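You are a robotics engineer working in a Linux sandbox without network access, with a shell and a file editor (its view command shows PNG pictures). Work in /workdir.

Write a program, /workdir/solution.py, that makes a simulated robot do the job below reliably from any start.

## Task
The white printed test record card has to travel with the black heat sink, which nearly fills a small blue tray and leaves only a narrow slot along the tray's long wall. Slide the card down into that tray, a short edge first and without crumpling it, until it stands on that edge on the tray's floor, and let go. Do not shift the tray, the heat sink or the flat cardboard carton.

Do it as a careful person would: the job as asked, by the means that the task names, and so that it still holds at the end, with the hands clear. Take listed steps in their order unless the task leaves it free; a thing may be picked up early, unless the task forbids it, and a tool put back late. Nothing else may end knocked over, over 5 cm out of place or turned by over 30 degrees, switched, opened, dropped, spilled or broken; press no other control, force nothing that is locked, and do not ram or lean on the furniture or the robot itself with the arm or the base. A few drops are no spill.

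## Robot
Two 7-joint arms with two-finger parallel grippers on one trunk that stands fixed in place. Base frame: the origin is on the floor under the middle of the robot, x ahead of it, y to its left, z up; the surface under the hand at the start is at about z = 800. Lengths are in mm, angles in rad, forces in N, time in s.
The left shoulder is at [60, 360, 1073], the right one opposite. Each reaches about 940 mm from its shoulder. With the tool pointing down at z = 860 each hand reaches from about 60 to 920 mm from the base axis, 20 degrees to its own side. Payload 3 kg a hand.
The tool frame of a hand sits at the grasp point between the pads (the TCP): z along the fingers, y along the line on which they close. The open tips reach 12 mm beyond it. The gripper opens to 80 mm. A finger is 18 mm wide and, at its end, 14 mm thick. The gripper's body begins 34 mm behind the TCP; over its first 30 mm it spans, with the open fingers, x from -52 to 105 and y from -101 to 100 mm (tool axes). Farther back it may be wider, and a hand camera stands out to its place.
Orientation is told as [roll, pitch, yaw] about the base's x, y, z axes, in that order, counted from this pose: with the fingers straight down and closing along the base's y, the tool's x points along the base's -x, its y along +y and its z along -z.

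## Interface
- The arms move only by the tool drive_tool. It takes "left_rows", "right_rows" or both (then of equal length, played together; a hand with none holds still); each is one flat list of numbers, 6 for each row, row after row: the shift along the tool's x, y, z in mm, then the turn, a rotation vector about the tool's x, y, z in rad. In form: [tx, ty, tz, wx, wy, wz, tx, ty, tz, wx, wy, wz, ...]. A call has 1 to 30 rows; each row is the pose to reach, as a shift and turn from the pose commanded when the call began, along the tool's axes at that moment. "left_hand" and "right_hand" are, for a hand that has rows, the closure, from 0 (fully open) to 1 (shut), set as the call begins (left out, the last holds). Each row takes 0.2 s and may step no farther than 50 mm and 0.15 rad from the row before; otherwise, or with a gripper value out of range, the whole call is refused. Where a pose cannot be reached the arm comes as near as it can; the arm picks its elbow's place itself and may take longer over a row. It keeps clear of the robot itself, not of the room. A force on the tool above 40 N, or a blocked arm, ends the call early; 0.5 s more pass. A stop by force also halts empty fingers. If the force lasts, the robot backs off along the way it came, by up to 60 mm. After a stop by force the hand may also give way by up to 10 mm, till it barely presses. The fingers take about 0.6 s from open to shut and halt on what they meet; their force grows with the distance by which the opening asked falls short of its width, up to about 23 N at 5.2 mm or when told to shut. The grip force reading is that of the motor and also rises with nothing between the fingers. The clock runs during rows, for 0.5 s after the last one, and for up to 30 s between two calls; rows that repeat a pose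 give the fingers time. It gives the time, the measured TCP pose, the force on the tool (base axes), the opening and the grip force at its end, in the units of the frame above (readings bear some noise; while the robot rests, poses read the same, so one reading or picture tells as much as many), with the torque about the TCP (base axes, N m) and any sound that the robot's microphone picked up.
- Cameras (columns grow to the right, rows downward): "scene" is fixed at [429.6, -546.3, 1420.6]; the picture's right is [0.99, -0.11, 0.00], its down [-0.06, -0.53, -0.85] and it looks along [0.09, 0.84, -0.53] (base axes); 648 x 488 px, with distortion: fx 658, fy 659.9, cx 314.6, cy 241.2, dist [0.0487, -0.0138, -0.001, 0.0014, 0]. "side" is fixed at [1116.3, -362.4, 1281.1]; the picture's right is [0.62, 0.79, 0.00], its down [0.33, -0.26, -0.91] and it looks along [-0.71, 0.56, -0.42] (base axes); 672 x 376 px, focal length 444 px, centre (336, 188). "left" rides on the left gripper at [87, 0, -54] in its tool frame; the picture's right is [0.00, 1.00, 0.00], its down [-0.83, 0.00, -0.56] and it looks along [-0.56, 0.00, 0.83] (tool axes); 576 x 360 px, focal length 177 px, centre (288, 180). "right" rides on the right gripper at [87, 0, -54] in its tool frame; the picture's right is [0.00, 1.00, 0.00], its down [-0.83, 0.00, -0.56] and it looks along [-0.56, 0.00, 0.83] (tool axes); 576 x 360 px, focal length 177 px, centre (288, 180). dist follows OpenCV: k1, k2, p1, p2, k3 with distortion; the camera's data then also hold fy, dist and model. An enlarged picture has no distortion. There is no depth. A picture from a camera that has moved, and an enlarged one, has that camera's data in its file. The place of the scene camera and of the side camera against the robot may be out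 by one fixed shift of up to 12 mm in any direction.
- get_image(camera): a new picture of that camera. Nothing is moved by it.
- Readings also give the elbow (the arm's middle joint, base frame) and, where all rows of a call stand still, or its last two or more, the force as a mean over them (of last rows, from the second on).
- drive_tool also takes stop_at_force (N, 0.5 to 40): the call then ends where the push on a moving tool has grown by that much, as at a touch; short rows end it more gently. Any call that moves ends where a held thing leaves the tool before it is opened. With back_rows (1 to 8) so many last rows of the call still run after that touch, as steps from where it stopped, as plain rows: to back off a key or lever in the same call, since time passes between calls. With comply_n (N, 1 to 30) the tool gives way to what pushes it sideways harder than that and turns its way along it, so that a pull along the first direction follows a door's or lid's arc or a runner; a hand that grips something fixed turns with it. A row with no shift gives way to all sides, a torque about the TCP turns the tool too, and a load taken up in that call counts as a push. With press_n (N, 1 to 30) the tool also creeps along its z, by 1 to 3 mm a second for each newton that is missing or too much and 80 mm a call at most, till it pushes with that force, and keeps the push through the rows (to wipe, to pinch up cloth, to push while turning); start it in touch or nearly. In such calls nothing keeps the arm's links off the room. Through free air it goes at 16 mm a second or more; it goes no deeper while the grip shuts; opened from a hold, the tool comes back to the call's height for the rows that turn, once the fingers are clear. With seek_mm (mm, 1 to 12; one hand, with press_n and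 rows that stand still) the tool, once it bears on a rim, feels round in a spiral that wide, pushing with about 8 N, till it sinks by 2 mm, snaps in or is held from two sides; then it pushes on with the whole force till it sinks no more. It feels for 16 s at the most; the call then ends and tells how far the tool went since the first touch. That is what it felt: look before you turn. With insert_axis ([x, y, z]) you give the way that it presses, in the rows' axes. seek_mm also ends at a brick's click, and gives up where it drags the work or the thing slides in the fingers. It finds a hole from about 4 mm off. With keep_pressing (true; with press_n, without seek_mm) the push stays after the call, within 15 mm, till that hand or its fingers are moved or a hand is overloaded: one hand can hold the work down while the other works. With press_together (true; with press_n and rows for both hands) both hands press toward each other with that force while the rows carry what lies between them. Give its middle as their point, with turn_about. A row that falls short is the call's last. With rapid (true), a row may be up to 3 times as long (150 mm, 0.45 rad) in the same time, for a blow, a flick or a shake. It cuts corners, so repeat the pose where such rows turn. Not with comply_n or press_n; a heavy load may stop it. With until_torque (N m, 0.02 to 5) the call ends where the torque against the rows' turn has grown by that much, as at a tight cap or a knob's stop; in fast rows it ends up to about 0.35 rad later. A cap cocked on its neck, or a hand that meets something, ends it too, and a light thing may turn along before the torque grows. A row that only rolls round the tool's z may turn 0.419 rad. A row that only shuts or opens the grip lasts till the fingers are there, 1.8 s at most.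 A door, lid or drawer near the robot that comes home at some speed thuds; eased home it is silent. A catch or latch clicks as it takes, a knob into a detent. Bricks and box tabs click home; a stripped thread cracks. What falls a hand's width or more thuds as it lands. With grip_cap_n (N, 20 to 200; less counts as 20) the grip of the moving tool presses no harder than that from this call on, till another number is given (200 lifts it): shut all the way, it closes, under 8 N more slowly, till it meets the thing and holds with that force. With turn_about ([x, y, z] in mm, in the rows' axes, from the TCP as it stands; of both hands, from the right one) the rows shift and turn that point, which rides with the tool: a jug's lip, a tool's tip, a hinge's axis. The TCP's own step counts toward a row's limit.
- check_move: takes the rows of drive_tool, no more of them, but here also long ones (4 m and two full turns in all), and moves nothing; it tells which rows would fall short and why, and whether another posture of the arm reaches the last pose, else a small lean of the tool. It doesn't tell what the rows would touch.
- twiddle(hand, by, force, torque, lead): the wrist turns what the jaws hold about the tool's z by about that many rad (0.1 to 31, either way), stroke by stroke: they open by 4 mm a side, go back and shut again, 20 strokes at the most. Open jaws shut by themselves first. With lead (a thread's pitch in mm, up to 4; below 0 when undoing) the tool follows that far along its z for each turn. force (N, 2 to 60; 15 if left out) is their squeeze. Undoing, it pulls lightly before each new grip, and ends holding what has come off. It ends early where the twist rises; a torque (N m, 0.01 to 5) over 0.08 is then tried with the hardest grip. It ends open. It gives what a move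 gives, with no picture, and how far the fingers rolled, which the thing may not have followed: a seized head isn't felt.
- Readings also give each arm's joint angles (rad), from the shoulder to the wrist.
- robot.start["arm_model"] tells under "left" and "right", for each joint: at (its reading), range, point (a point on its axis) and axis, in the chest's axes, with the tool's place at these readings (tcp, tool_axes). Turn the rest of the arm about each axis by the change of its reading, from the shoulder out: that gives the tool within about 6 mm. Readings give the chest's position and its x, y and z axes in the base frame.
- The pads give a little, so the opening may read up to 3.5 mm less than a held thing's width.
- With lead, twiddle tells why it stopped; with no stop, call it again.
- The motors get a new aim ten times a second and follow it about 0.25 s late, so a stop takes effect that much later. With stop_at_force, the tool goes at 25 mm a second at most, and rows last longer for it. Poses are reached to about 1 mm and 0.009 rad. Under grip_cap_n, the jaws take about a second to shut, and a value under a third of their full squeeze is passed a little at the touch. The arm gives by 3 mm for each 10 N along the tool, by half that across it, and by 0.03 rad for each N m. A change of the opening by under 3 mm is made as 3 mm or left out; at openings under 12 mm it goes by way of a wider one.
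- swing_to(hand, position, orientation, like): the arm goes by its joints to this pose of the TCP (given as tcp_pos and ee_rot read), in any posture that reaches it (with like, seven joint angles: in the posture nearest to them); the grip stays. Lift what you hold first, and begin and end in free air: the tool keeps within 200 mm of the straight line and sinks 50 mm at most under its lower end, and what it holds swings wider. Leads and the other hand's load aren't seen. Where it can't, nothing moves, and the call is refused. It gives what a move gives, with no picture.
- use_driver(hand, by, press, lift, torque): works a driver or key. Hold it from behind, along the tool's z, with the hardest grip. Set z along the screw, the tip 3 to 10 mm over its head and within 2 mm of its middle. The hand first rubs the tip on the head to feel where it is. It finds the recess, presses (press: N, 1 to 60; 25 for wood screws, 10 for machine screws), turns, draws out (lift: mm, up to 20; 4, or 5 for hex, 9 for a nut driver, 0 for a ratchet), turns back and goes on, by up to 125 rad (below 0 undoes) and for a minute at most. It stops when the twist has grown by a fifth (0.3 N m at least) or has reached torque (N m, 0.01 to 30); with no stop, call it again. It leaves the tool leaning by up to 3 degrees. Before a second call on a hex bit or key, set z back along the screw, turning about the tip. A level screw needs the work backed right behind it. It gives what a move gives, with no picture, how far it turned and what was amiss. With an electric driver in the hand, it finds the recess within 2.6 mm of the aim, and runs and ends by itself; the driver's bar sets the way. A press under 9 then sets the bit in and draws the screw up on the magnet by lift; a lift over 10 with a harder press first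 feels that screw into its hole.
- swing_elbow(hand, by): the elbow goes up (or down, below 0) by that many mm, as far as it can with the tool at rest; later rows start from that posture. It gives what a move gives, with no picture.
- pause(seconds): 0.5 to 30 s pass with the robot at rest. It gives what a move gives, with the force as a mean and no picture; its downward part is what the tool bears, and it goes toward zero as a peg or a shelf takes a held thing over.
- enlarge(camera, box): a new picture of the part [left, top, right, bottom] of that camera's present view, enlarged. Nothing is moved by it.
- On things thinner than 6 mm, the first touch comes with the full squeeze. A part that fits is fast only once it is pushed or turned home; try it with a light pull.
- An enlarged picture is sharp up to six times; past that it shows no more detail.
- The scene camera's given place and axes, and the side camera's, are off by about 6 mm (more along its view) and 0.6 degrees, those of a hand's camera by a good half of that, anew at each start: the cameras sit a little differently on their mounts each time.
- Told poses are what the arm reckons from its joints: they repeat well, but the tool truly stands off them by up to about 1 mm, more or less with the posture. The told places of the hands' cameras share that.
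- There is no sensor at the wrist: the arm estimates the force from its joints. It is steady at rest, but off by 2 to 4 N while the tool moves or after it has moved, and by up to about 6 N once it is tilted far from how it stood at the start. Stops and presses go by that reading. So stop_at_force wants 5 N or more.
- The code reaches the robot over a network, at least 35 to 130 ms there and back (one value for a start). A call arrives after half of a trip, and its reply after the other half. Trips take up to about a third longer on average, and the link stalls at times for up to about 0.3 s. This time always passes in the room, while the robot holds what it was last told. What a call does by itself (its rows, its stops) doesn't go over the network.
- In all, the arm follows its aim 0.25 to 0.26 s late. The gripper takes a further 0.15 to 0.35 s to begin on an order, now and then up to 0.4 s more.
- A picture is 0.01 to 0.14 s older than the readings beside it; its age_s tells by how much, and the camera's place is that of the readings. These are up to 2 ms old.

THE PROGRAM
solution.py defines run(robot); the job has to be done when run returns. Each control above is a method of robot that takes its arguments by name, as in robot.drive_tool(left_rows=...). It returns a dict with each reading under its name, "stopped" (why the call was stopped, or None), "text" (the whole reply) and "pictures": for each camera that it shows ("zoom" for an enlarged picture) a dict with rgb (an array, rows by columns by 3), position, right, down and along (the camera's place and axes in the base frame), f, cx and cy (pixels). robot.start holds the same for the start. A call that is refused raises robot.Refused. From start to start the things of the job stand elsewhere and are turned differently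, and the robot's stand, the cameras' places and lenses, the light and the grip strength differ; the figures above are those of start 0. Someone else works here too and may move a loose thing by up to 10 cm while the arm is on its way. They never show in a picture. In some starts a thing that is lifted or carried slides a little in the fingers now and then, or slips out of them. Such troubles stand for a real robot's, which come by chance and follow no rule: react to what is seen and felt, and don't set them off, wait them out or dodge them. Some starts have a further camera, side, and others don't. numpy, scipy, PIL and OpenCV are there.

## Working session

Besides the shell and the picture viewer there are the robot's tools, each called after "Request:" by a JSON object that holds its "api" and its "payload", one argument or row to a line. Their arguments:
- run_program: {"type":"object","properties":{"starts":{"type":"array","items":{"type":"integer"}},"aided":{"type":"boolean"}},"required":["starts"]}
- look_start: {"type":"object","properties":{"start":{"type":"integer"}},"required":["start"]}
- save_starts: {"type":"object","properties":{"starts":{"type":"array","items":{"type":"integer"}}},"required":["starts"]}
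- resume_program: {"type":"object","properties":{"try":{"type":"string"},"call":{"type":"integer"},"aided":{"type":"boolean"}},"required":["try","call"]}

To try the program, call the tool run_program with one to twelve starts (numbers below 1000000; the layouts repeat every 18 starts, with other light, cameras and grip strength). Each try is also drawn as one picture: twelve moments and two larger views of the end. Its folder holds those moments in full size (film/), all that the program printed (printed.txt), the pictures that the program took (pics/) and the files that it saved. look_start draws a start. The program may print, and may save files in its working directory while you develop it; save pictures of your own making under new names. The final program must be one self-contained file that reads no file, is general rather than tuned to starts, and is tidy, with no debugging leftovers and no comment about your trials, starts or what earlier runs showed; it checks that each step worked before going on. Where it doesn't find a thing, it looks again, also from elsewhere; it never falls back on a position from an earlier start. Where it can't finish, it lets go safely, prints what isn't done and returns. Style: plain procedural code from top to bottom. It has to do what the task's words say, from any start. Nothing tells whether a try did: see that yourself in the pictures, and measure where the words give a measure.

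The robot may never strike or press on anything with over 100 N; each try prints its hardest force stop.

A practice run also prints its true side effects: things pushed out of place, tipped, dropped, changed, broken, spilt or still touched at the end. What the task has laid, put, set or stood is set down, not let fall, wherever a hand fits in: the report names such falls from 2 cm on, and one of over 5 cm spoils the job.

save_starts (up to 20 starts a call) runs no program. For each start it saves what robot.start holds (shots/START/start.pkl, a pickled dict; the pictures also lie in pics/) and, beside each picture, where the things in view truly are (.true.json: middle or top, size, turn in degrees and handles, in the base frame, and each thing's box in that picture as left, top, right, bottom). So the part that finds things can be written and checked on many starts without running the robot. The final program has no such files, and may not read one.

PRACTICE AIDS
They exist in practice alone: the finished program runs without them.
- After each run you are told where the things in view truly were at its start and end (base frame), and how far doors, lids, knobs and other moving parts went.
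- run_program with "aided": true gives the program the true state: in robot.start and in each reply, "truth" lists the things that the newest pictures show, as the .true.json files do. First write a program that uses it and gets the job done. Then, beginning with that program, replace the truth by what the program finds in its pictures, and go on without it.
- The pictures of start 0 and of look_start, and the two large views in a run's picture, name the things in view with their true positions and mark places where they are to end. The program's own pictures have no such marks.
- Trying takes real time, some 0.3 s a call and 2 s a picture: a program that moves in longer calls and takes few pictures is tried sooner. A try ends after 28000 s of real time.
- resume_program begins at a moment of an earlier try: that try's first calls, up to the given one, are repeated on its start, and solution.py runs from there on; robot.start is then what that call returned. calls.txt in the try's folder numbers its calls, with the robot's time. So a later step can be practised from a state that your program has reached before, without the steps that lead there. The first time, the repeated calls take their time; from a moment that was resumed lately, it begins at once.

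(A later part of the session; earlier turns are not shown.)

```bash
cd /workdir && sed -n 1,420p solution.py
```

```text
"""Stand the test record card in the slot between the heat sink and the wall of its tray.

The card cannot be pinched off the bare bench. It is dragged under the fingertips until a short
edge juts over the bench's front edge, taken there by its faces, stood upright and lowered into
the slot, while the left hand's camera measures card and tray in one picture.

Lengths are in mm, angles in rad. A pose is [x, y, z, roll, pitch, yaw] in the base frame.
A place on a level surface is [x, y, angle of the long side].
"""
from itertools import product

import cv2
import numpy as np
from scipy.optimize import least_squares
from scipy.spatial import cKDTree
from scipy.spatial.transform import Rotation

# The things: length and width, and heights over the bench.
CARD = np.array([148.0, 105.0])
TRAY = np.array([142.0, 98.0])
TRAY_INSIDE = np.array([122.0, 78.0])
SINK = np.array([80.0, 60.0])
CARTON = np.array([200.0, 90.0])
RIM_HEIGHT, SINK_HEIGHT, FLOOR_HEIGHT = 112.0, 108.0, 62.0
BENCH_Z = 800.0

# The robot.
SHOULDER = {"left": np.array([60.0, 360.0, 1073.0]), "right": np.array([60.0, -360.0, 1073.0])}
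PARKED = {"left": np.array([400.0, 430, 1130, 0, 0, 0]), "right": np.array([500.0, -300, 1130, 0, 0, 0])}
FREE_YAW = {"left": -0.785, "right": 0.785}  # the middle of the wrist's range, from the arm's heading
FINGERS_DOWN = np.diag([-1.0, 1.0, -1.0])
HAND_CAMERA = np.array([87.0, 0.0, -54.0])
DEPTH_DOUBT = 24.0  # the most that a hand camera misjudges a height by
FINGERTIP = 12.7
TRAVEL_Z = BENCH_Z + 250  # over the top of the card once it stands in the tray

# The method.
DRAG_FORCE = 17.0
OVERHANG = 53.0  # of the card's short edge over the bench's edge
GRIP_DEPTH = 24.0  # from that edge to the TCP
CLEARANCE = 45.0  # of the carried card over the tray's rim: more than it can slide in the fingers
SLOT_VIEWS = ((0.75 * np.pi, 110), (0.8 * np.pi, 160))  # bearing from the bench's edge, and height

readings = {}  # the robot's newest readings


class Unfinished(Exception):
    """A step that cannot be done; its text tells which."""


class Dropped(Unfinished):
    """The card has slipped out of the fingers."""


# ---------------------------------------------------------------- geometry

def heading(angle):
    """The level unit vector, or vectors, at that angle from the base's x."""
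    return np.stack([np.cos(angle), np.sin(angle)], axis=-1)


def wrap(angle, period=2 * np.pi):
    return (angle + period / 2) % period - period / 2


def turned(points, angle):
    """Level points or vectors, turned about the vertical."""
    return points[..., :1] * heading(angle) + points[..., 1:] * heading(angle + np.pi / 2)


def box_distance(points, place, size):
    """How far level points lie outside a rectangle; below zero inside it."""
    excess = np.abs(turned(points - place[..., :2], -place[..., 2])) - size / 2
    return np.linalg.norm(np.maximum(excess, 0), axis=-1) + np.minimum(excess.max(axis=-1), 0)


def level_frame(place, z):
    """Origin and axes (as columns) of a level plane through a place."""
    return np.array([place[0], place[1], z]), Rotation.from_euler("z", place[2]).as_matrix()


def tool_axes(pose):
    return Rotation.from_euler("xyz", pose[..., 3:]).as_matrix() @ FINGERS_DOWN


def outline(size, spacing, inset=0.0):
    """Points round a centred rectangle, and the inward normal at each."""
    points, normals = [], []
    for normal in np.array([[1.0, 0], [0, 1], [-1, 0], [0, -1]]):
        side = normal[::-1]
        half = abs(side @ size) / 2 - inset
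        for s in np.linspace(-half, half, int(2 * half / spacing) + 2):
            points.append(-normal * size / 2 + s * side)
            normals.append(normal)
    return np.array(points), np.array(normals)


def corners(place, size, z):
    """The corners of a level rectangle at that height."""
    points = place[:2] + turned(size / 2 * [[1, 1], [1, -1], [-1, -1], [-1, 1]], place[2])
    return np.c_[points, np.full(4, z)]


# ---------------------------------------------------------------- pictures

def project(picture, points):
    """Pixel places of base-frame points; points behind the camera land outside the picture."""
    rays = points - picture["position"]
    depth = np.maximum(rays @ picture["along"], 1e-3)
    x = np.clip(rays @ picture["right"] / depth, -9, 9)
    y = np.clip(rays @ picture["down"] / depth, -9, 9)
    if picture.get("dist") is not None:
        k1, k2, p1, p2, k3 = picture["dist"]
        r2 = np.minimum(x * x + y * y, 1.5)
        gain = 1 + r2 * (k1 + r2 * (k2 + r2 * k3))
        x, y = (x * gain + 2 * p1 * x * y + p2 * (r2 + 2 * x * x),
                y * gain + p1 * (r2 + 2 * y * y) + 2 * p2 * x * y)
    pixels = np.stack([picture["cx"] + picture["f"] * x,
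                       picture["cy"] + picture.get("fy", picture["f"]) * y], axis=-1) - 0.5
    pixels[depth <= 1e-3] = -1e4
    return pixels


def with_free_view(picture, camera):
    """The picture with a mask, "free", of the pixels that the camera's own hand does not cover."""
    free = np.ones(picture["rgb"].shape[:2], np.uint8)
    if camera in SHOULDER:
        axes = tool_axes(np.r_[0, 0, 0, readings[camera + "_ee_rot"]])
        half_gap = readings[camera + "_finger_gap"] / 2
        parts = [[(x, y, z) for x in (-50, 26) for y in (-130, 130) for z in (-31, -60)]]
        for side in (-1, 1):
            for rings in ([(15, -4, 17), (-14, -4, 21)], [(-10, 0, 21), (-40, 3, 35)]):
                parts.append([(x, side * (half_gap + y), z)
                              for z, *ys in rings for y in ys for x in (-13, 14)])
        for part in parts:
            pixels = project(picture, readings[camera + "_tcp_pos"] + np.array(part, float) @ axes.T)
            cv2.fillConvexPoly(free, cv2.convexHull(pixels.astype(np.int32)), 0)
    return dict(picture, free=free)


def sample(picture, frame, points):
    """The colours seen at a 2-D array of points of a plane, and which of them are in free view."""
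    origin, axes = frame
    pixels = project(picture, origin + points @ axes[:, :2].T).astype(np.float32)
    colours = cv2.remap(picture["rgb"].astype(np.float32), pixels, None, cv2.INTER_LINEAR,
                        borderMode=cv2.BORDER_REPLICATE)
    return colours, cv2.remap(picture["free"], pixels, None, cv2.INTER_NEAREST) > 0


def grid(half_x, half_y, step):
    xs, ys = (step * np.arange(-int(half / step), int(half / step) + 1) for half in (half_x, half_y))
    return np.stack(np.meshgrid(xs, ys), axis=-1)


def whiteness(colours):
    return colours.min(axis=-1)


def blueness(colours):
    return colours[..., 2] - colours[..., :2].max(axis=-1)


def bright_blue(colours):
    return colours[..., 2] - 0.6 * colours[..., :2].max(axis=-1)


def greyness(colours):
    return 2 * whiteness(colours) - colours[..., 2]


def shrink(mask, pixels):
    return cv2.erode(mask.astype(np.uint8), np.ones((2 * pixels + 1,) * 2, np.uint8)) > 0


def gradients(image, sigma):
    smooth = cv2.GaussianBlur(image, (0, 0), sigma)
    return np.stack(np.gradient(smooth)[::-1], axis=-1)


def stencil(points, angle, step):
    """A correlation kernel that averages a map over these points, turned by the angle."""
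    half = int(np.linalg.norm(points, axis=-1).max() / step) + 1
    cells = np.rint(turned(points, angle) / step).astype(int) + half
    kernel = np.zeros((2 * half + 1,) * 2, np.float32)
    np.add.at(kernel, (cells[:, 1], cells[:, 0]), 1 / len(points))
    return kernel


def average_over(image, points, angle, step):
    return cv2.filter2D(image.astype(np.float32), -1, stencil(points, angle, step),
                        borderType=cv2.BORDER_CONSTANT)


def take_picture(robot, camera):
    return with_free_view(robot.get_image(camera=camera)["pictures"][camera], camera)


def close_up(robot, camera, view, points):
    """A new picture, enlarged to the part of the camera's unchanged view that holds these points."""
    pixels = np.clip(project(view, points), 0, view["rgb"].shape[1::-1])
    box = [int(edge) for edge in (*pixels.min(axis=0), *pixels.max(axis=0))]
    if min(box[2] - box[0], box[3] - box[1]) < 20:
        return take_picture(robot, camera)
    return with_free_view(robot.enlarge(camera=camera, box=box)["pictures"]["zoom"], camera)


def moved_frame(frame, shift, angle):
    origin, axes = frame
    return origin + axes @ shift, axes @ Rotation.from_euler("z", angle).as_matrix()


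def match_edges(picture, frame, points, normals, feature, reach, angles):
    """The frame, shifted within `reach` and turned by one of the angles, in which most of a flat
    outline lies on edges at which the feature rises along its normals."""
    step = 1.5
    half = np.linalg.norm(points, axis=1).max() + reach
    plane = grid(half, half, step)
    colours, free = sample(picture, frame, plane)
    slope = gradients(feature(colours), 1.0) * shrink(free, 2)[..., None]
    best = -np.inf, frame
    for angle in angles:
        score = 0
        for turn in np.arange(4) * np.pi / 2:
            side = points[normals @ heading(turn) > 0.5]
            if len(side):
                rise = np.tanh(np.maximum(slope @ heading(angle + turn), 0) / 8)
                score = score + len(side) * average_over(rise, side, angle, step)
        score[np.abs(plane).max(axis=-1) > reach] = 0
        cell = np.unravel_index(score.argmax(), score.shape)
        if score[cell] > best[0]:
            best = score[cell], moved_frame(frame, np.r_[plane[cell], 0], angle)
    return best[1]


def fit_edges(picture, frame, points, normals, feature, ranges, free_depth=False):
    """Shift and turn a flat outline in its plane till it lies on the picture's edges.

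    The feature rises along the normals; `ranges` are the search widths of the passes. With
    free_depth the plane may shift along its normal too. Gives the new frame and which points have
    found their edge.
    """
    for reach in ranges:
        offsets = np.arange(-reach - 3, reach + 3.1, 0.25)
        tangents = turned(normals, np.pi / 2)
        across = points[:, None] + offsets[:, None] * normals[:, None]
        strips = [sample(picture, frame, across + s * tangents[:, None]) for s in (-1.5, -0.5, 0.5, 1.5)]
        profiles = np.mean([feature(colours) for colours, _ in strips], axis=0)
        free = np.all([in_view for _, in_view in strips], axis=0)
        seen = free[:, len(offsets) // 2 - 12:len(offsets) // 2 + 13].all(axis=1)
        rise = np.gradient(cv2.GaussianBlur(profiles, (15, 1), 2.0), 0.25, axis=1) * free
        peak = (rise * np.exp(-0.5 * (offsets / reach) ** 2))[:, 12:-12].argmax(axis=1) + 12
        window = peak[:, None] + np.arange(-6, 7)
        near = np.take_along_axis(rise, window, axis=1)
        weight = np.maximum(near - 0.5 * near.max(axis=1, keepdims=True), 0) + 1e-9
        shift = (weight * offsets[window]).sum(axis=1) / weight.sum(axis=1)
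        found = seen & (near.max(axis=1) > 2.5)
        if found.sum() < 10:
            return frame, np.zeros_like(found)
        origin, axes = frame
        eye = (picture["position"] - origin) @ axes
        hits = points + shift[:, None] * normals

        def misfit(change):
            on_plane = hits + (eye[:2] - hits) * change[3] / eye[2]
            return np.sum((turned(on_plane - change[:2], -change[2] / 100) - points) * normals, axis=1)

        stiffness = np.array([0.02, 0.02, 0.02, 0.05 if free_depth else 100])
        change = np.zeros(4)
        for scale in (reach / 2, 0.6):
            change = least_squares(lambda c: np.r_[misfit(c)[found], stiffness * c], change,
                                   loss="cauchy", f_scale=scale).x
        frame = moved_frame(frame, change[[0, 1, 3]], change[2] / 100)
    return frame, found & (np.abs(misfit(change)) < 1.2)


def side_support(normals, found):
    """For a rectangle's four sides, the share of each that has found its edge."""
    sides = [normals @ heading(k * np.pi / 2) > 0.5 for k in range(4)]
    return np.array([found[side].sum() / max(side.sum(), 1) for side in sides])


def frame_place(frame):
    origin, axes = frame
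    return np.array([origin[0], origin[1], np.arctan2(axes[1, 0], axes[0, 0])])


# ---------------------------------------------------------------- finding the things

def spot_bench(pictures):
    """The bench's front edge as a place whose angle points along it to the right, and the
    distances from there to the bench's left (below zero) and right end.

    The top is much brighter than the floor. Its front edge is the longest such step that has the
    right shoulder on its dark side; the ends are sought square to it.
    """
    shoulder = SHOULDER["right"][:2]
    points = grid(750, 750, 4.0) + [640, 510]
    steps = []
    for picture in pictures:
        colours, free = sample(picture, level_frame([*shoulder, 0], BENCH_Z), points)
        light = np.log(whiteness(colours) + 20)
        slope = gradients(light, 1.0)
        strength = np.linalg.norm(slope, axis=-1)
        broad = np.sum(gradients(light, 6.0) * slope, axis=-1) / (strength + 1e-6)
        edge = shrink(free, 3) & (strength > 0.07) & (broad > 0.02) & (blueness(colours) < 25)
        steps.append((points[edge], slope[edge]))

    def longest_edge(views, angle, low, high):
        """The weight and offset of the strongest straight edge that brightens toward the angle."""
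        places, slopes = (np.concatenate(part) for part in zip(*views))
        rise = slopes @ heading(angle)
        square = rise > 0.94 * np.linalg.norm(slopes, axis=1)
        offsets = np.arange(low, high, 2.0)
        votes = np.histogram(places[square] @ heading(angle), offsets, weights=rise[square])[0]
        votes = cv2.GaussianBlur(votes.astype(np.float32)[None], (0, 0), 1.5)[0]
        return votes.max(), offsets[votes.argmax()] + 1

    inward = max(np.radians(np.arange(-20, 100, 0.25)),
                 key=lambda angle: sum(longest_edge([view], angle, 300, 850)[0] for view in steps))
    front = longest_edge(steps, inward, 300, 850)
    left = longest_edge(steps, inward - np.pi / 2, -900, 0)
    right = longest_edge(steps, inward + np.pi / 2, -1000, -200)
    if front[0] < 5:
        return None
    return dict(edge=np.r_[shoulder + front[1] * heading(inward), inward - np.pi / 2],
                left=left[1] if left[0] > 2 else -900.0, right=-right[1] if right[0] > 2 else 1000.0)


def on_bench(bench, points):
    """Level points as distances along the bench's front edge and inward from it."""
    return turned(points - bench["edge"][:2], -bench["edge"][2])


def from_bench(bench, points):
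    return turned(np.asarray(points, float), bench["edge"][2]) + bench["edge"][:2]


def bench_margin(bench, points):
    """How far level points lie inside the bench's front edge and ends."""
    along, inward = np.moveaxis(on_bench(bench, points), -1, 0)
    return np.minimum(inward, np.minimum(along - bench["left"], bench["right"] - along))


def refine_edge(picture, bench, along):
    """The bench with its front edge trued up on a close picture of the stretch about `along`."""
    points = np.stack([np.arange(-220.0, 221, 5), np.zeros(89)], axis=1)
    normals = np.tile([0.0, 1.0], (len(points), 1))
    frame = level_frame([*from_bench(bench, [along, 0]), bench["edge"][2]], BENCH_Z)
    frame, found = fit_edges(picture, frame, points, normals, whiteness, (14, 4))
    place = frame_place(frame)
    if found.sum() < 30 or abs(wrap(place[2] - bench["edge"][2])) > 0.07:
        return bench
    return dict(bench, edge=np.r_[place[:2] - along * heading(place[2]), place[2]])


def spot_tray(picture, centre, reach):
    """The score and place of the best match for a blue rim round a dark grey middle."""
    step = 4.0
    points = grid(reach, reach, step)
    colours, free = sample(picture, level_frame([*centre, 0], BENCH_Z + RIM_HEIGHT), points)
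    blue = free & (blueness(colours) > 20 + 0.2 * colours[..., 2])
    dark = free & ~blue & (colours.max(axis=-1) < 150)
    rim = outline((TRAY + TRAY_INSIDE) / 2, step)[0]
    around = outline(TRAY + 20, step)[0]
    middle = grid(*(SINK / 2 - 8), step).reshape(-1, 2)
    best = 0.0, None
    for angle in np.radians(np.arange(-90, 90, 5)):
        score = (average_over(blue, rim, angle, step) ** 2 * average_over(dark, middle, angle, step)
                 * (1 - 0.5 * average_over(blue, around, angle, step)))
        cell = np.unravel_index(score.argmax(), score.shape)
        if score[cell] > best[0]:
            best = score[cell], np.r_[points[cell] + centre, angle]
    return best


def fit_tray(picture, guess):
    """The frame of the tray's rim as this picture has it, or None where it is not near the guess."""
    outer, inner = outline(TRAY, 3.0, inset=3), outline(TRAY_INSIDE, 3.0, inset=11)
    points, normals = np.r_[outer[0], inner[0]], np.r_[outer[1], -inner[1]]
    frame = level_frame(guess, BENCH_Z + RIM_HEIGHT)
    frame = match_edges(picture, frame, points, normals, bright_blue, 25, np.radians(np.arange(-6, 7, 1.5)))
    frame, found = fit_edges(picture, frame, points, normals, bright_blue, (3, 2, 1.5), free_depth=True)
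    support = np.sort(side_support(normals, found))
    if support[1] < 0.35 or support.mean() < 0.5 or abs(frame[0][2] - BENCH_Z - RIM_HEIGHT) > DEPTH_DOUBT:
        return None
    return frame


def fit_sink(picture, rim):
    """How far the heat sink's middle lies beside the middle of the tray's rim, or None."""
    points, normals = outline(SINK - 1, 3.0, inset=3)
    frame = moved_frame(rim, [0, 0, SINK_HEIGHT - RIM_HEIGHT], 0)
    frame = match_edges(picture, frame, points, normals, greyness, 12, [0.0])
    frame, found = fit_edges(picture, frame, points, normals, greyness, (3, 2))
    aside = (frame[0] - rim[0]) @ rim[1][:, 1]
    return aside if found.mean() > 0.4 and 2 < abs(aside) < 10.5 else None


def fit_upright_card(picture, guess, reach, swing, hidden=0.0):
    """The frame (x down its length) of an upright card as this picture has it, and the share of
    its edges that is found. Its lowest `hidden` mm are inside the tray."""
    points, normals = outline(CARD, 3.0, inset=3)
    shown = points[:, 0] <= CARD[0] / 2 - hidden
    points, normals = points[shown], normals[shown]
    angles = np.arange(-swing, swing + 0.01, 0.025)
    frame = match_edges(picture, guess, points, normals, whiteness, reach, angles)
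    frame, found = fit_edges(picture, frame, points, normals, whiteness, (3, 2, 1.5), free_depth=True)
    ends, sides = (side_support(normals, found)[first::2] for first in (0, 1))
    return frame, found.mean() * (ends.max() > 0.25) * (sides.max() > 0.5)


def spot_card(picture, centre, reach):
    """The score and place of the best match for a pale, sharp-edged card lying on the bench."""
    step = 3.0
    points = grid(reach, reach, step)
    colours, free = sample(picture, level_frame([*centre, 0], BENCH_Z), points)
    white = whiteness(colours)
    pale = ~free | ((white > 0.7 * colours.max(axis=-1)) & (white > 110))
    slope = (gradients(white, 0.8) - gradients(white, 3.0)) * shrink(free, 2)[..., None]
    border, normals = outline(CARD, step, inset=4)
```

```bash
cd /workdir && sed -n 420,780p solution.py
```

```text
    border, normals = outline(CARD, step, inset=4)
    face = grid(*(CARD / 2 - 6), 2 * step).reshape(-1, 2)
    best = 0.0, None
    for angle in np.radians(np.arange(-90, 90, 4)):
        sides = []
        for turn in np.arange(4) * np.pi / 2:
            rise = slope @ heading(angle + turn) - 0.5 * np.abs(slope @ heading(angle + turn + np.pi / 2))
            side = border[normals @ heading(turn) > 0.5]
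            sides.append(average_over(np.tanh(np.maximum(rise, 0) / 3), side, angle, step))
        score = np.tensordot([0.25, 0.375, 0.25, 0.125], np.sort(sides, axis=0), 1)
        score *= average_over(pale, face, angle, step) ** 2
        cell = np.unravel_index(score.argmax(), score.shape)
        if score[cell] > best[0]:
            best = score[cell], np.r_[points[cell] + centre, angle]
    return best


def fit_lying_card(picture, guess, sides=3):
    """The exact place of a card that lies near the guess, or None where fewer of its sides are there."""
    points, normals = outline(CARD, 4.0, inset=4)
    frame = level_frame(guess, BENCH_Z)
    frame, found = fit_edges(picture, frame, points, normals, whiteness, (10, 4), free_depth=sides > 1)
    support = side_support(normals, found)
    cornered = sides == 1 or min(support[0::2].max(), support[1::2].max(), np.sort(support)[-sides]) > 0.25
    if not cornered or support.sum() < 0.3 + 0.45 * sides or abs(frame[0][2] - BENCH_Z) > DEPTH_DOUBT:
        return None
    return frame_place(frame)


def find_clutter(picture, bench, tray, card):
    """Level points at which something other than card, tray and carton breaks the smooth bench top:
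    all of them, and those of tall things."""
    step = 2.0
    points = grid(450, 450, step) + card[:2]
    colours, free = sample(picture, level_frame([0, 0, 0], BENCH_Z), points)
    light = np.log(cv2.GaussianBlur(whiteness(colours), (0, 0), 0.8) + 20)
    dent = cv2.morphologyEx(light, cv2.MORPH_BLACKHAT, np.ones((7, 7), np.uint8))
    stack = np.concatenate([corners(tray, size + 30, BENCH_Z + height)
                            for size, height in ((CARTON, 0), (CARTON, FLOOR_HEIGHT), (TRAY, RIM_HEIGHT))])
    eye = picture["position"]
    cast = eye[:2] + (stack[:, :2] - eye[:2]) * (eye[2] - BENCH_Z) / (eye[2] - stack[:, 2:])
    hidden = np.zeros(free.shape, np.uint8)
    cv2.fillConvexPoly(hidden, cv2.convexHull(((cast - points[0, 0]) / step).astype(np.int32)), 1)
    open_top = shrink(free, 4) & (hidden == 0) & (bench_margin(bench, points) > 20)
    open_top &= box_distance(points, card, CARD) > 6
    low, tall = open_top & (dent > 0.22), open_top & (blueness(colours) > 45)
    return [np.unique(np.rint(points[mask] / 10), axis=0) * 10 for mask in (low | tall, tall)]


# ---------------------------------------------------------------- moving the arms

def middle_yaw(hand, position):
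    """The yaw at which the wrist is in the middle of its range, with the tool at that position."""
    offset = position[..., :2] - SHOULDER[hand][:2]
    return np.arctan2(offset[..., 1], offset[..., 0]) + FREE_YAW[hand]


def unwound(hand, pose):
    """The pose with its yaw counted within the wrist's range."""
    middle = middle_yaw(hand, pose)
    return np.r_[pose[:5], middle + wrap(pose[5] - middle)]


def hand_pose(hand):
    return unwound(hand, np.r_[readings[hand + "_tcp_pos"], readings[hand + "_ee_rot"]])


def wrist(hand, poses):
    """At these poses: the middle of the wrist, the fingers' direction and the wrist's axis, which points
    to the arm's right."""
    fingers = tool_axes(poses.reshape(-1, 6))[:, :, 2].reshape(poses.shape[:-1] + (3,))
    flange = poses[..., :3] - 207 * fingers
    axis = np.cross(fingers, flange - SHOULDER[hand])
    axis /= np.linalg.norm(axis, axis=-1, keepdims=True)
    return flange - 88 * np.cross(axis, fingers), fingers, axis


def stretch(hand, poses):
    return np.linalg.norm(wrist(hand, poses)[0] - SHOULDER[hand], axis=-1)


def in_reach(hand, poses, longest=703):
    """Whether the arm reaches these poses without stretching, folding or rolling to its ends."""
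    length = stretch(hand, poses)
    return (length > 280) & (length < longest) & (np.abs(poses[..., 5] - middle_yaw(hand, poses)) < 2.6)


def in_steps(poses, step, turn):
    """The poses after the first, with enough between them that none is over `step` or `turn` from the last."""
    steps = []
    for a, b in zip(poses, poses[1:]):
        count = int(max(np.linalg.norm(b[:3] - a[:3]) / step, np.abs(b[3:] - a[3:]).sum() / turn)) + 1
        steps += list(np.linspace(a, b, count + 1)[1:])
    return steps


def kept_in_reach(hand, waypoints):
    """A way through free air from the hand's pose, drawn toward the shoulder where it is out of reach."""
    way = in_steps([hand_pose(hand)] + list(waypoints), 40, 0.12)
    for index, pose in enumerate(way[:-1]):
        back = SHOULDER[hand][:2] - pose[:2]
        options = pose + np.arange(0, 200, 5)[:, None] * np.r_[back / np.linalg.norm(back), 0, 0, 0, 0]
        way[index] = options[in_reach(hand, options).argmax()]
    return way


def drive(robot, hand, waypoints, step=45.0, turn=0.13, gap=None, rest=0, **options):
    """Move a hand through poses, by at most `step` and `turn` a row. Gives why it stopped, or None."""
    poses = in_steps([hand_pose(hand)] + list(waypoints), step, turn)
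    poses = np.array(poses + poses[-1:] * rest)
    if gap is not None:
        options[hand + "_hand"] = 1 - gap / 80
    begin = hand_pose(hand)
    for part in np.array_split(poses, (len(poses) + 29) // 30):
        axes = tool_axes(begin)
        turns = Rotation.from_matrix(axes.T @ tool_axes(part)).as_rotvec()
        rows = np.c_[(part[:, :3] - begin[:3]) @ axes, turns]
        readings.update(robot.drive_tool(**{hand + "_rows": rows.ravel().tolist()}, **options))
        if readings["stopped"]:
            return readings["stopped"]
        begin = part[-1]
    return None


def has_arrived(hand, pose, within=4.0):
    now = hand_pose(hand)
    angle = Rotation.from_matrix(tool_axes(now).T @ tool_axes(pose)).magnitude()
    return np.linalg.norm(now[:3] - pose[:3]) < within and angle < within / 100


def raised(pose, by):
    return pose + [0, 0, by, 0, 0, 0]


def travel(robot, hand, pose, gap=None):
    """Take an empty hand to a pose by a way over everything on the bench. Tells whether it got there."""
    now = hand_pose(hand)
    way = [raised(end, TRAVEL_Z - end[2]) for end in (now, pose) if end[2] < TRAVEL_Z - 20]
    for _ in range(2):
        drive(robot, hand, kept_in_reach(hand, way + [pose]), gap=gap)
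        if readings["stopped"] or has_arrived(hand, pose):
            break
        way = []
    return has_arrived(hand, pose)


def viewing_pose(hand, eye, target):
    """The pose that puts the hand's camera at `eye`, with the target clear above the fingers."""
    sight = target - eye
    pitch = 0.42 - np.arctan2(np.hypot(*sight[:2]), -sight[2])
    pose = np.array([0, 0, 0, 0, pitch, np.arctan2(sight[1], sight[0])])
    pose[:3] = eye - tool_axes(pose) @ HAND_CAMERA
    return unwound(hand, pose)


def overhead_pose(hand, target, facing, height, slant=0.35):
    """A pose that looks down on the target, drawn toward the shoulder as far as the reach demands."""
    back = SHOULDER[hand][:2] - target[:2]
    for retreat in range(0, 500, 20):
        eye = target[:2] - slant * height * heading(facing) + retreat * back / np.linalg.norm(back)
        pose = viewing_pose(hand, np.r_[eye, target[2] + height], target)
        if in_reach(hand, pose):
            break
    return pose


# ---------------------------------------------------------------- looking round

def best_spot(spot, pictures, centre, reach):
    """The best place that `spot` finds in the pictures, or None; it stops at a clear match."""
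    best = 0.5, None
    for picture in pictures:
        best = max(best, spot(picture, centre, reach), key=lambda match: match[0])
        if best[0] > 0.8:
            break
    return best[1]


def survey(robot):
    """The bench and the rough places of tray and card, from the first pictures or from new viewpoints."""
    pictures = {camera: with_free_view(picture, camera) for camera, picture in robot.start["pictures"].items()}
    ahead = np.array([700.0, 50.0])
    bench = tray = card = None
    for yaw in (0.0, 0.7, -0.7, None):
        in_order = [pictures[camera] for camera in ("left", "scene", "right", "side") if camera in pictures]
        bench = bench or spot_bench([pictures[hand] for hand in SHOULDER])
        tray = best_spot(spot_tray, in_order, ahead, 550) if tray is None else tray
        card = best_spot(spot_card, in_order, ahead, 550) if card is None else card
        if yaw is None or (bench and tray is not None and card is not None):
            break
        for hand, side in (("left", 250), ("right", -200)):
            travel(robot, hand, np.array([520, side, 1130, 0, -0.15, yaw]))
        pictures = {camera: take_picture(robot, camera) for camera in pictures}
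    if not bench or tray is None:
        raise Unfinished("the bench and the tray are not to be seen")
    return bench, tray, from_bench(bench, [250, 150]) if card is None else card[:2]


def rim_corners(tray, margin):
    return corners(tray, TRAY + 2 * margin, BENCH_Z + RIM_HEIGHT)


def measure_tray(robot, bench, guess):
    """The tray's place, turned so that its y runs from the slot to the heat sink, and the y of
    the heat sink's face at the slot. The left hand looks from above."""
    for turn, height in ((0, 200), (0, 240), (-np.pi / 2, 220), (np.pi / 4, 260)):
        target = np.r_[guess[:2], BENCH_Z + RIM_HEIGHT]
        travel(robot, "left", overhead_pose("left", target, bench["edge"][2] + turn, height), 80)
        view = take_picture(robot, "left")
        place = best_spot(spot_tray, [view], guess[:2], 300)
        if place is None:
            continue
        guess = place
        picture = close_up(robot, "left", view, rim_corners(guess, 25))
        rim = fit_tray(picture, guess)
        aside = None if rim is None else fit_sink(picture, rim)
        if aside is not None:
            return frame_place(rim) + [0, 0, np.pi * (aside < 0)], abs(aside) - SINK[1] / 2
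    raise Unfinished("the slot beside the heat sink is not to be seen")


# ---------------------------------------------------------------- dragging the card to the edge

def card_on_bench(bench, card):
    """The card's middle along and inward of the front edge, and its turn from square to that edge."""
    return np.r_[on_bench(bench, card[:2]), wrap(card[2] - bench["edge"][2] - np.pi / 2, np.pi)]


def grasp_stretch(bench, tray):
    """The stretch of the front edge at which the right hand has room to take the card from the side."""
    carton_end = on_bench(bench, corners(tray, CARTON, BENCH_Z)[:, :2])[:, 0].max()
    low = min(max(carton_end + 125, 190), bench["right"] - 75)
    return low, min(max(low + 40, 320), bench["right"] - 75)


def ready_to_grasp(bench, tray, card):
    along, inward, askew = card_on_bench(bench, card)
    low, high = grasp_stretch(bench, tray)
    return low - 15 < along < high + 30 and abs(CARD[0] / 2 - inward - OVERHANG - 2) < 8 and abs(askew) < 0.12


def plan_route(bench, tray, card, clutter):
    """Places for the card, closely spaced: by a corner to a free spot, and from there out over the edge
    while it turns square, so that no jutting part comes back and catches on the edge. The route is
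    short and keeps clear of other things."""
    along, inward, askew = card_on_bench(bench, card)
    low, high = grasp_stretch(bench, tray)
    out = CARD[0] / 2 - OVERHANG
    last_turn = np.clip(askew, -0.9, 0.9)
    run_up = out + 58 * abs(last_turn)
    if inward < CARD @ np.abs(heading(askew)) / 2:
        run_up = np.clip(inward, out, run_up)
    keys = []
    for goal in np.linspace(low, high, 4):
        spot = [goal, run_up]
        for corner in [spot] + list(grid(250, 150, 50).reshape(-1, 2) + [goal, 220]):
            keys.append([[along, inward, askew], [*corner, askew], [*spot, askew], [*spot, last_turn],
                         [goal, out, 0]])
    keys = np.array(keys)
    lengths = np.linalg.norm(np.diff(keys, axis=1) * [1, 1, 100], axis=-1)
    keys = np.concatenate([from_bench(bench, keys[..., :2]), keys[..., 2:] + card[2] - askew], axis=-1)
    places = np.linspace(keys[:, :-1], keys[:, 1:], 9, axis=2)[:, :, 1:]
    rim = places[..., None, :2] + turned(outline(CARD, 25)[0], places[..., None, 2])
    crowding = 3 * np.maximum(25 - box_distance(rim, tray, CARTON).min(axis=-1), 0)
    crowding += 0.3 * np.maximum(125 - box_distance(places[..., :2], tray, CARTON), 0)
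    if len(clutter):
        crowding += 2 * np.maximum(15 - box_distance(clutter, places[..., None, :], CARD).min(axis=-1), 0)
    best = np.sum(lengths * (1 + crowding.mean(axis=-1) / 10), axis=1).argmin()
    legs = [np.linspace(a, b, int(length / 12) + 2)[1:]
            for a, b, length in zip(keys[best], keys[best, 1:], lengths[best]) if length > 0.5]
    return np.concatenate([card[None]] + legs)


def pressing_poses(route, holds):
    """Tool poses, by hold and place on the route. A hold is where the fingertips press, in the
    card's axes, the tool's yaw from the card's and its pitch."""
    pitch = holds[:, None, 3]
    yaw = route[:, 2] + holds[:, None, 2]
    forward = FINGERTIP * np.sin(pitch) - 8 * np.sign(pitch) * np.cos(pitch)
    position = route[:, :2] + turned(holds[:, None, :2], route[:, 2]) + forward[..., None] * heading(yaw)
    z = BENCH_Z + FINGERTIP * np.cos(pitch) + 8 * np.abs(np.sin(pitch))
    return np.stack(np.broadcast_arrays(position[..., 0], position[..., 1], z, 0, pitch, yaw), axis=-1)


def room_for_arm(hand, poses, tray, tall):
    """By how much the gripper's body and the wrist stay clear of what stands on the bench."""
    body = outline(np.array([157.0, 202.0]), 35)[0] - [26.5, 0]
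    hull = poses[..., None, :2] + turned(body, poses[..., None, 5])
    room = box_distance(hull, tray, CARTON).min(axis=-1)
    if len(tall):
        room = np.minimum(room, cKDTree(tall).query(hull, distance_upper_bound=60)[0].min(axis=-1))
    middle, fingers, axis = wrist(hand, poses)
    motor = middle + 85 * axis
    forearm = motor + 0.15 * (SHOULDER[hand] + [0, 0, 200] - motor)
    for ball in (poses[..., :3] - 130 * fingers, poses[..., :3] - 207 * fingers, middle, motor, forearm):
        beside = np.maximum(box_distance(ball[..., :2], tray, TRAY), 0)
        above = ball[..., 2] - BENCH_Z
        room = np.minimum(room, np.minimum(np.hypot(beside, np.maximum(above - RIM_HEIGHT, 0)), above) - 60)
    return room


def plan_drag(bench, tray, route, tall, shunned):
    """The hand, finger gap and hold that take the card farthest along the route, and over how many of
    its places. Tilted fingers reach farther but dig in unless they are pulled straight. Tool yaws near
    the shunned ones are a last resort."""
    yaws = route[0, 2] % (np.pi / 12) + np.arange(-15, 17) * np.pi / 12
    lengthwise, crosswise = (-64, -50, -35, -26, -15, 0, 15, 26, 35, 50, 64), (-43, -32, -18, 0, 18, 32, 43)
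    holds = np.array(list(product(lengthwise, crosswise, yaws - route[0, 2], (0, 0.25, 0.48, 0.6))))
    turn = np.abs(route[:, 2] - route[0, 2])
    steps = np.diff(route[:, :2], axis=0, prepend=route[:1, :2])
    best = -np.inf, None
    for hand, gap in product(("right", "left"), (78.0, 62.0, 0.0)):
        spread = (gap / 2 + 7) * heading(holds[:, 2] + np.pi / 2)
        tips = np.stack([holds[:, :2] - spread, holds[:, :2] + spread], axis=1)
        on_card = -box_distance(tips, np.zeros(3), CARD).max(axis=1)
        usable = (on_card > (9 if gap else 2)) & in_reach(hand, pressing_poses(route[:1], holds), 712)[:, 0]
        if not usable.any():
            continue
        poses = pressing_poses(route, holds[usable])
        tips = route[:, None, :2] + turned(tips[usable, None], route[:, None, 2])
        room, length = room_for_arm(hand, poses, tray, tall), stretch(hand, poses)
        good = in_reach(hand, poses, 712) & (room > 12) & (bench_margin(bench, tips).min(axis=-1) > 16)
        pulling = np.sum(steps * heading(poses[..., 5]), axis=-1) > -2
        good &= (turn < 0.02) | ((gap > 0) & (poses[..., 4] == 0))
        good &= (poses[..., 4] == 0) | (pulling & (length > 590))
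        count = np.cumprod(good, axis=1).sum(axis=1)
        least_room = np.minimum.accumulate(room, axis=1)[np.arange(len(count)), count - 1]
        merit = count / 2 + 4 * (gap > 70) * turn[count - 1] - 2 * (gap == 0) - 3 * (hand == "left")
        merit += np.interp(on_card[usable], [2, 9, 18], [-12, 3, 6]) + np.minimum(least_room, 40) / 12
        merit -= np.interp(holds[usable, 3], [0, 0.25, 0.48, 0.6], [0, 1.5, 4, 14])
        merit -= np.maximum(length[:, 0] - 698, 0) / 2 + 0.2 * np.abs(poses[:, 0, 5] - hand_pose(hand)[5])
        for yaw in shunned:
            merit -= 30 * (np.abs(wrap(poses[:, 0, 5] - yaw)) < 0.7)
        merit[count < 2] = -np.inf
        if merit.max() > best[0]:
            best = merit.max(), (hand, gap, holds[usable][merit.argmax()], count[merit.argmax()])
    if best[1] is None:
        raise Unfinished("no hand can press on the card where it lies")
    return best[1]


def still_at(robot, hand, card, sides):
    """The card's place as that hand's camera has it from so many of its sides, or None where it has moved."""
    view = take_picture(robot, hand)
    seen = fit_lying_card(view, card, sides)
    if seen is None:
        seen = fit_lying_card(close_up(robot, hand, view, corners(card, CARD + 25, BENCH_Z)), card, sides)
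    if seen is None or np.linalg.norm(seen[:2] - card[:2]) > 18 or abs(wrap(seen[2] - card[2])) > 0.08:
        return None
    return np.r_[seen[:2], card[2] + wrap(seen[2] - card[2])]


def touch_card(robot, hand, card, pose):
    """Lower the fingertips on to the card. Tells whether they rest on it, at the bench's height."""
    if still_at(robot, hand, card, 2) is None:
        return False
    drive(robot, hand, [raised(pose, 8)], step=12)
    touched = drive(robot, hand, [raised(pose, -12)], step=4, stop_at_force=6)
    if not touched or abs(hand_pose(hand)[2] - pose[2]) > 5:
        return False
    return still_at(robot, hand, card, 1) is not None
```

```bash
cd /workdir && sed -n 780,1115p solution.py
```

```text
    return still_at(robot, hand, card, 1) is not None


def drag_card(robot, bench, tray, card, picture, shunned):
    """One stroke of the fingertips along the card's route. Gives where the card should be after it.
    The yaw of a stroke that fails joins the shunned ones."""
    clutter, tall = find_clutter(picture, bench, tray, card)
    route = plan_route(bench, tray, card, clutter)
    hand, gap, hold, count = plan_drag(bench, tray, route, tall, shunned)
    poses = pressing_poses(route[:count], hold[None])[0]
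    if hand == "left":
        travel(robot, "right", PARKED["right"])
    pressing = travel(robot, hand, raised(poses[0], 30), gap) and touch_card(robot, hand, card, poses[0])
    if pressing:
        poses[:, 2] = hand_pose(hand)[2]
        press = dict(press_n=DRAG_FORCE, insert_axis=(-tool_axes(poses[0])[2]).tolist())
        drive(robot, hand, [poses[0]], rest=3, **press)
        pressing = not drive(robot, hand, poses[1:], step=14, turn=0.07, **press)
    if not pressing:
        shunned.append(poses[0, 5])
    drive(robot, hand, [raised(hand_pose(hand), 35)], step=15)
    if hand == "left":
        travel(robot, hand, PARKED[hand])
    return route[count - 1] if pressing else card


def find_lying_card(picture, bench, guess):
    """The exact place of the card in the surroundings of the guess, or None. A corner of the pale
    bench is not taken for it."""
    score, place = spot_card(picture, guess[:2], 260)
    card = fit_lying_card(picture, place) if score > 0.3 else None
    if card is None:
        return None
    bench_corners = from_bench(bench, [[bench["left"], 0], [bench["right"], 0]])
    apart = np.linalg.norm(corners(card, CARD, BENCH_Z)[:, None, :2] - bench_corners, axis=-1)
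    return card if apart.min() > 30 else None


def look_for_card(robot, bench, guess):
    """The card's place and a wide picture of it: near the guess at first, then anywhere. An enlarged
    picture is exposed anew, and shows edges that glare hides in the wide one."""
    for turn, height, slant in ((0, 250, 0.35), (np.pi / 2, 200, 1.2), (0, 170, 1.0), (np.pi, 250, 0.35)):
        for _ in range(2):
            spot = np.r_[guess[:2], BENCH_Z]
            travel(robot, "right", overhead_pose("right", spot, bench["edge"][2] + turn, height, slant), 80)
            view = take_picture(robot, "right")
            card = find_lying_card(view, bench, guess)
            if card is None:
                around = corners(np.r_[guess[:2], bench["edge"][2]], np.full(2, CARD[0] + 60), BENCH_Z)
                card = find_lying_card(close_up(robot, "right", view, around), bench, guess)
            if card is not None:
                return card, view
            pictures = [view, take_picture(robot, "scene"), take_picture(robot, "left")]
            place = best_spot(spot_card, pictures, from_bench(bench, [100, 250]), 600)
            if place is None or np.linalg.norm(place[:2] - guess[:2]) < 20:
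                break
            guess = place
    raise Unfinished("the card is not to be seen on the bench")


def bring_card_to_edge(robot, bench, tray, guess):
    """Drag the card till a short edge juts over the front edge. Gives the trued bench and the card's place."""
    card, shunned = None, []
    for _ in range(12):
        before = card
        card, picture = look_for_card(robot, bench, guess)
        bench = refine_edge(picture, bench, np.clip(card_on_bench(bench, card)[0], *grasp_stretch(bench, tray)))
        if ready_to_grasp(bench, tray, card):
            return bench, card
        if before is not None and np.linalg.norm(card[:2] - before[:2]) > 20:
            shunned.clear()
        guess = drag_card(robot, bench, tray, card, picture, shunned)
    raise Unfinished("the card does not follow the fingers to the bench's edge")


# ---------------------------------------------------------------- taking the card

def holding_pose(bench, card, rise=0.0, lift=0.0, ahead=0.0):
    """The right hand's pose on the card's jutting end, with the card risen by an angle about its
    far edge, and that edge lifted and moved inward."""
    inward = bench["edge"][2] + np.pi / 2 + card_on_bench(bench, card)[2]
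    length = CARD[0] - GRIP_DEPTH
    position = card[:2] + (CARD[0] / 2 + ahead - length * np.cos(rise)) * heading(inward)
    z = BENCH_Z + lift + length * np.sin(rise)
    return unwound("right", np.r_[position, z, np.pi / 2 - rise, 0, inward - np.pi / 2])


def rising_way(bench, card):
    """The poses that stand the card up with its far edge low over the bench."""
    rises = np.linspace(0, np.pi / 2, 15)
    return [holding_pose(bench, card, rise, 25 + 15 * rise, 20 * rise) for rise in rises]


def withdraw_from_edge(robot, bench, card):
    """Take the open, level right hand back from the bench's edge and turn it down again above it."""
    way = [holding_pose(bench, card, rise, lift, -55) for rise, lift in ((0, 0), (0, 130), (0.8, 120))]
    drive(robot, "right", way, gap=40)


def take_card(robot, bench, card):
    """Pinch the jutting end of the card by its faces. Gives the place that it is taken from, or None."""
    above = holding_pose(bench, card, 0, 90, -55)
    drive(robot, "right", [holding_pose(bench, card, 0.8, 120, -55), raised(above, 40), above], gap=40)
    if not has_arrived("right", above):
        raise Unfinished("the right hand does not get level with the card")
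    seen = still_at(robot, "right", card, 3)
    if seen is not None:
        card = (card + seen) / 2
        before, grip = holding_pose(bench, card, 0, 0, -55), holding_pose(bench, card)
        drive(robot, "right", [before], step=30)
        if has_arrived("right", before):
            drive(robot, "right", [grip], step=10, stop_at_force=9)
        if has_arrived("right", grip):
            drive(robot, "right", [grip], gap=0, rest=5)
            if readings["right_finger_gap"] < 3:
                return card
    withdraw_from_edge(robot, bench, card)
    return None


def carry(robot, waypoints, **options):
    """Move the held card. Tells whether it got there without a stop."""
    stopped = drive(robot, "right", waypoints, **options)
    if stopped and "left the tool" in stopped:
        raise Dropped("the card has slipped out of the fingers")
    return not stopped


def carry_far(robot, waypoints):
    return carry(robot, kept_in_reach("right", waypoints), step=25)


def lay_back(robot, bench, card):
    """Lay the held card on the bench as it was taken, and let go."""
    way = rising_way(bench, card)[::-1]
    now = hand_pose("right")
    height = max(now[2], BENCH_Z + RIM_HEIGHT + CLEARANCE + CARD[0] - GRIP_DEPTH) if now[3] < 0.3 else now[2]
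    way = [pose for pose in way if pose[3] >= now[3] - 0.3]
    carry_far(robot, [raised(now, height - now[2]), raised(way[0], max(height - way[0][2], 0))] + way)
    carry(robot, [holding_pose(bench, card, 0, 1)], step=5, stop_at_force=7)
    drive(robot, "right", [hand_pose("right")], gap=40, rest=5)
    withdraw_from_edge(robot, bench, card)


# ---------------------------------------------------------------- standing the card in the slot

def watch_slot(robot, bench, tray, bearing, height):
    """Put the left camera aslant behind the tray, where it sees rim and card. Gives its view."""
    target = np.r_[tray[:2] - 30 * heading(tray[2] + np.pi / 2), BENCH_Z + RIM_HEIGHT + 50]
    eye = target + np.r_[300 * heading(bench["edge"][2] + bearing), height]
    travel(robot, "left", viewing_pose("left", eye, target), 80)
    return take_picture(robot, "left")


def standing_frame(rim, aside, height, lean):
    """The frame of a card whose foot is `aside` of the rim's middle and `height` over the tray's
    floor, and which leans toward the heat sink. Its y is the one that the right hand can give it."""
    origin, axes = rim
    down = -axes @ [0, np.sin(lean), np.cos(lean)]
    across = axes[:, 0] * np.sign(axes[:2, 0] @ heading(hand_pose("right")[5]))
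    foot = origin + axes @ [0, aside, FLOOR_HEIGHT - RIM_HEIGHT + height]
    return foot - CARD[0] / 2 * down, np.stack([down, across, np.cross(down, across)], axis=1)


def held_frame(hold):
    """The card's frame, from its frame in the right tool's axes."""
    pose = hand_pose("right")
    return pose[:3] + tool_axes(pose) @ hold[0], tool_axes(pose) @ hold[1]


def pose_for(hold, frame):
    """The right hand's pose that gives the held card that frame."""
    axes = frame[1] @ hold[1].T
    angles = Rotation.from_matrix(axes @ FINGERS_DOWN).as_euler("xyz")
    return unwound("right", np.r_[frame[0] - axes @ hold[0], angles])


def slot_picture(robot, view, tray, card_frame):
    """A close picture of the tray's rim and of the room that the card is expected in."""
    room = card_frame[0] + corners(np.zeros(3), CARD + 50, 0) @ card_frame[1].T
    return close_up(robot, "left", view, np.r_[rim_corners(tray, 15), room])


def see_hold(picture, hold):
    """The card's frame in the right tool's axes as the picture has it, or None where it is not held."""
    frame, support = fit_upright_card(picture, held_frame(hold), 45, 0.6)
    pose = hand_pose("right")
    seen = (frame[0] - pose[:3]) @ tool_axes(pose), tool_axes(pose).T @ frame[1]
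    in_fingers = abs(seen[0][1]) < 14 and seen[0][2] < CARD[0] / 2 + FINGERTIP + 8
    return seen if support > 0.5 and in_fingers else None


def foot_error(frame, goal):
    """How far the corners of the card's lower edge are from where they should be."""
    foot = corners(np.zeros(3), CARD, 0)[:2]
    return np.linalg.norm(frame[0] - goal[0] + foot @ (frame[1] - goal[1]).T, axis=1).max()


def sides_in_place(picture, frame, hidden):
    """Whether an upright card's long sides, but for their lowest `hidden` mm, are where its frame has them."""
    points, normals = outline(CARD, 3.0, inset=3)
    shown = (points[:, 0] <= CARD[0] / 2 - hidden) & (normals[:, 0] == 0)
    seen, found = fit_edges(picture, frame, points[shown], normals[shown], whiteness, (3, 2))
    return found.mean() > 0.4 and foot_error(seen, frame) < 5


def lower_into_slot(robot, view, tray, sink_face, hold):
    """Line the card up over the slot and lower it till its foot is at the tray's floor.

    Rim and card come from the same camera at rest, so that its errors cancel. Gives "down", or
    what is amiss: "tray" (not where it was), "lost" (the card) or "blocked".
    """
    depth = RIM_HEIGHT - FLOOR_HEIGHT
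    entry = (sink_face - TRAY_INSIDE[1] / 2) / 2 - 1
    for _ in range(6):
        picture = slot_picture(robot, view, tray, held_frame(hold))
        rim, hold = fit_tray(picture, tray), see_hold(picture, hold)
        if rim is None or hold is None:
            return "tray" if rim is None else "lost"
        goal = standing_frame(rim, entry, depth + 14, 0)
        if foot_error(held_frame(hold), goal) < 3:
            break
        pose = pose_for(hold, goal)
        if not carry(robot, [raised(pose, max(hand_pose("right")[2] - pose[2], 0)), pose], step=10, turn=0.06):
            return "blocked"
    else:
        return "blocked"
    for aside, height, lean in ((entry, 25, 0), (sink_face - 4.5, 7, 0.045), (sink_face - 4.5, 1.5, 0.045)):
        goal = standing_frame(rim, aside, height, lean)
        carry(robot, [pose_for(hold, goal)], step=5, stop_at_force=6)
        frame = held_frame(hold)
        picture = slot_picture(robot, view, tray, frame)
        if foot_error(frame, goal) > 4 or not sides_in_place(picture, frame, depth + 12 - height):
            return "blocked"
    return "down"


def let_go(robot, tray):
    """Ease the standing card over on to the heat sink, so that its foot does not skid, and lift off."""
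    pose = hand_pose("right")
    over = pose + np.r_[6 * heading(tray[2] + np.pi / 2), 0, 0, 0, 0]
    drive(robot, "right", [pose], gap=12, rest=4)
    drive(robot, "right", [over], step=1.2)
    for gap in (16, 22, 50):
        drive(robot, "right", [over], gap=gap, rest=3)
    drive(robot, "right", [raised(over, GRIP_DEPTH + 37)], step=15)


def carry_into_slot(robot, view, tray, sink_face, way):
    """Stand the held card up along the way, carry it over the slot and lower it. Tells whether it is down."""
    hold = np.array([0, 0, CARD[0] / 2 - GRIP_DEPTH]), np.array([[0.0, -1, 0], [0, 0, -1], [1, 0, 0]])
    rim = level_frame(tray, BENCH_Z + RIM_HEIGHT)
    over = pose_for(hold, standing_frame(rim, sink_face - 9, RIM_HEIGHT - FLOOR_HEIGHT + CLEARANCE, 0))
    way = way + [raised(way[-1], over[2] - way[-1][2]), over]
    if not carry(robot, way[:1], step=10) or not carry_far(robot, way):
        return False
    for _ in range(4):
        outcome = lower_into_slot(robot, view, tray, sink_face, hold)
        if outcome != "blocked":
            break
        now = hand_pose("right")
        if not carry_far(robot, [raised(now, over[2] - now[2]), over]):
            break
    return outcome == "down"


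def place_card(robot, bench, tray, sink_face, card):
    """Take the card and stand it in the slot, or else lay it back."""
    for bearing, height in SLOT_VIEWS:
        view = watch_slot(robot, bench, tray, bearing, height)
        if fit_tray(close_up(robot, "left", view, rim_corners(tray, 25)), tray) is not None:
            break
    else:
        return
    card = take_card(robot, bench, card)
    if card is None:
        return
    try:
        if carry_into_slot(robot, view, tray, sink_face, rising_way(bench, card)):
            let_go(robot, tray)
        else:
            lay_back(robot, bench, card)
    except Dropped as trouble:
        print("Looking again:", trouble)
        drive(robot, "right", [raised(hand_pose("right"), GRIP_DEPTH + 37)], step=15)
    except robot.Refused:
        lay_back(robot, bench, card)


def shows_standing_card(picture, rim, sink_face):
    """Whether the picture has the card on the tray's floor, leaning on either side of the slot."""
    wall, depth = -TRAY_INSIDE[1] / 2, RIM_HEIGHT - FLOOR_HEIGHT
    for aside in np.linspace(sink_face - 1, wall + 1, 10):
        for lean in np.arctan2([sink_face - aside, wall - aside], [SINK_HEIGHT - FLOOR_HEIGHT, depth]):
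            expected = standing_frame(rim, aside, 0, lean)
            frame, support = fit_upright_card(picture, expected, 10, 0.025, hidden=depth + 10)
            off = np.abs((frame[0] - expected[0]) @ expected[1])
            if support > 0.7 and np.all(off < [4, 11, 8]):
                return True
    return False


def stands_in_slot(robot, bench, tray, sink_face):
    """Whether the left camera, from one viewpoint or the other, sees the card stand in the slot."""
    expected = standing_frame(level_frame(tray, BENCH_Z + RIM_HEIGHT), sink_face, 0, 0)
    for bearing, height in SLOT_VIEWS:
        picture = slot_picture(robot, watch_slot(robot, bench, tray, bearing, height), tray, expected)
        rim = fit_tray(picture, tray)
        if rim is not None and shows_standing_card(picture, rim, sink_face):
            return True
    return False


def run(robot):
    readings.update(robot.start)
    try:
        bench, tray, guess = survey(robot)
        for _ in range(4):
            tray, sink_face = measure_tray(robot, bench, tray)
            travel(robot, "left", PARKED["left"])
            bench, card = bring_card_to_edge(robot, bench, tray, guess)
            place_card(robot, bench, tray, sink_face, card)
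            travel(robot, "right", PARKED["right"])
            if stands_in_slot(robot, bench, tray, sink_face):
                print("The card stands in the slot.")
                break
            guess = card[:2]
        else:
            print("Not done: the card does not stand in the slot.")
    except (Unfinished, robot.Refused) as trouble:
        print("Not done:", trouble)
    for hand in ("left", "right"):
        travel(robot, hand, PARKED[hand])
```

```bash
cd /workdir && cp solution.py cand_v3.py && rm -rf src_v3 && cp -r src src_v3 && md5sum cand_v3.py && cat summ.py | head -60
```

```text
c4a226ca59ffe292a098013f3a3eae4d  cand_v3.py
import json,pickle,glob,sys
for s in sorted(int(x.split('/')[1]) for x in glob.glob('shots/*')):
    d=pickle.load(open(f'shots/{s}/start.pkl','rb'))
    T={}
    for f in glob.glob(f'shots/{s}/pics/*.true.json'):
        for t in json.load(open(f))['things']: T[t['name']]=t
    print(s,'L',d['left_tcp_pos'],d['left_ee_rot'],'R',d['right_tcp_pos'],d['right_ee_rot'],'chest',d['chest position'],'scene',d['pictures']['scene']['position'])
    for n,t in T.items(): print('    ',n,t.get('centre',t.get('top')),t['size'],t['yaw'],t.get('foot_top_z'))
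```

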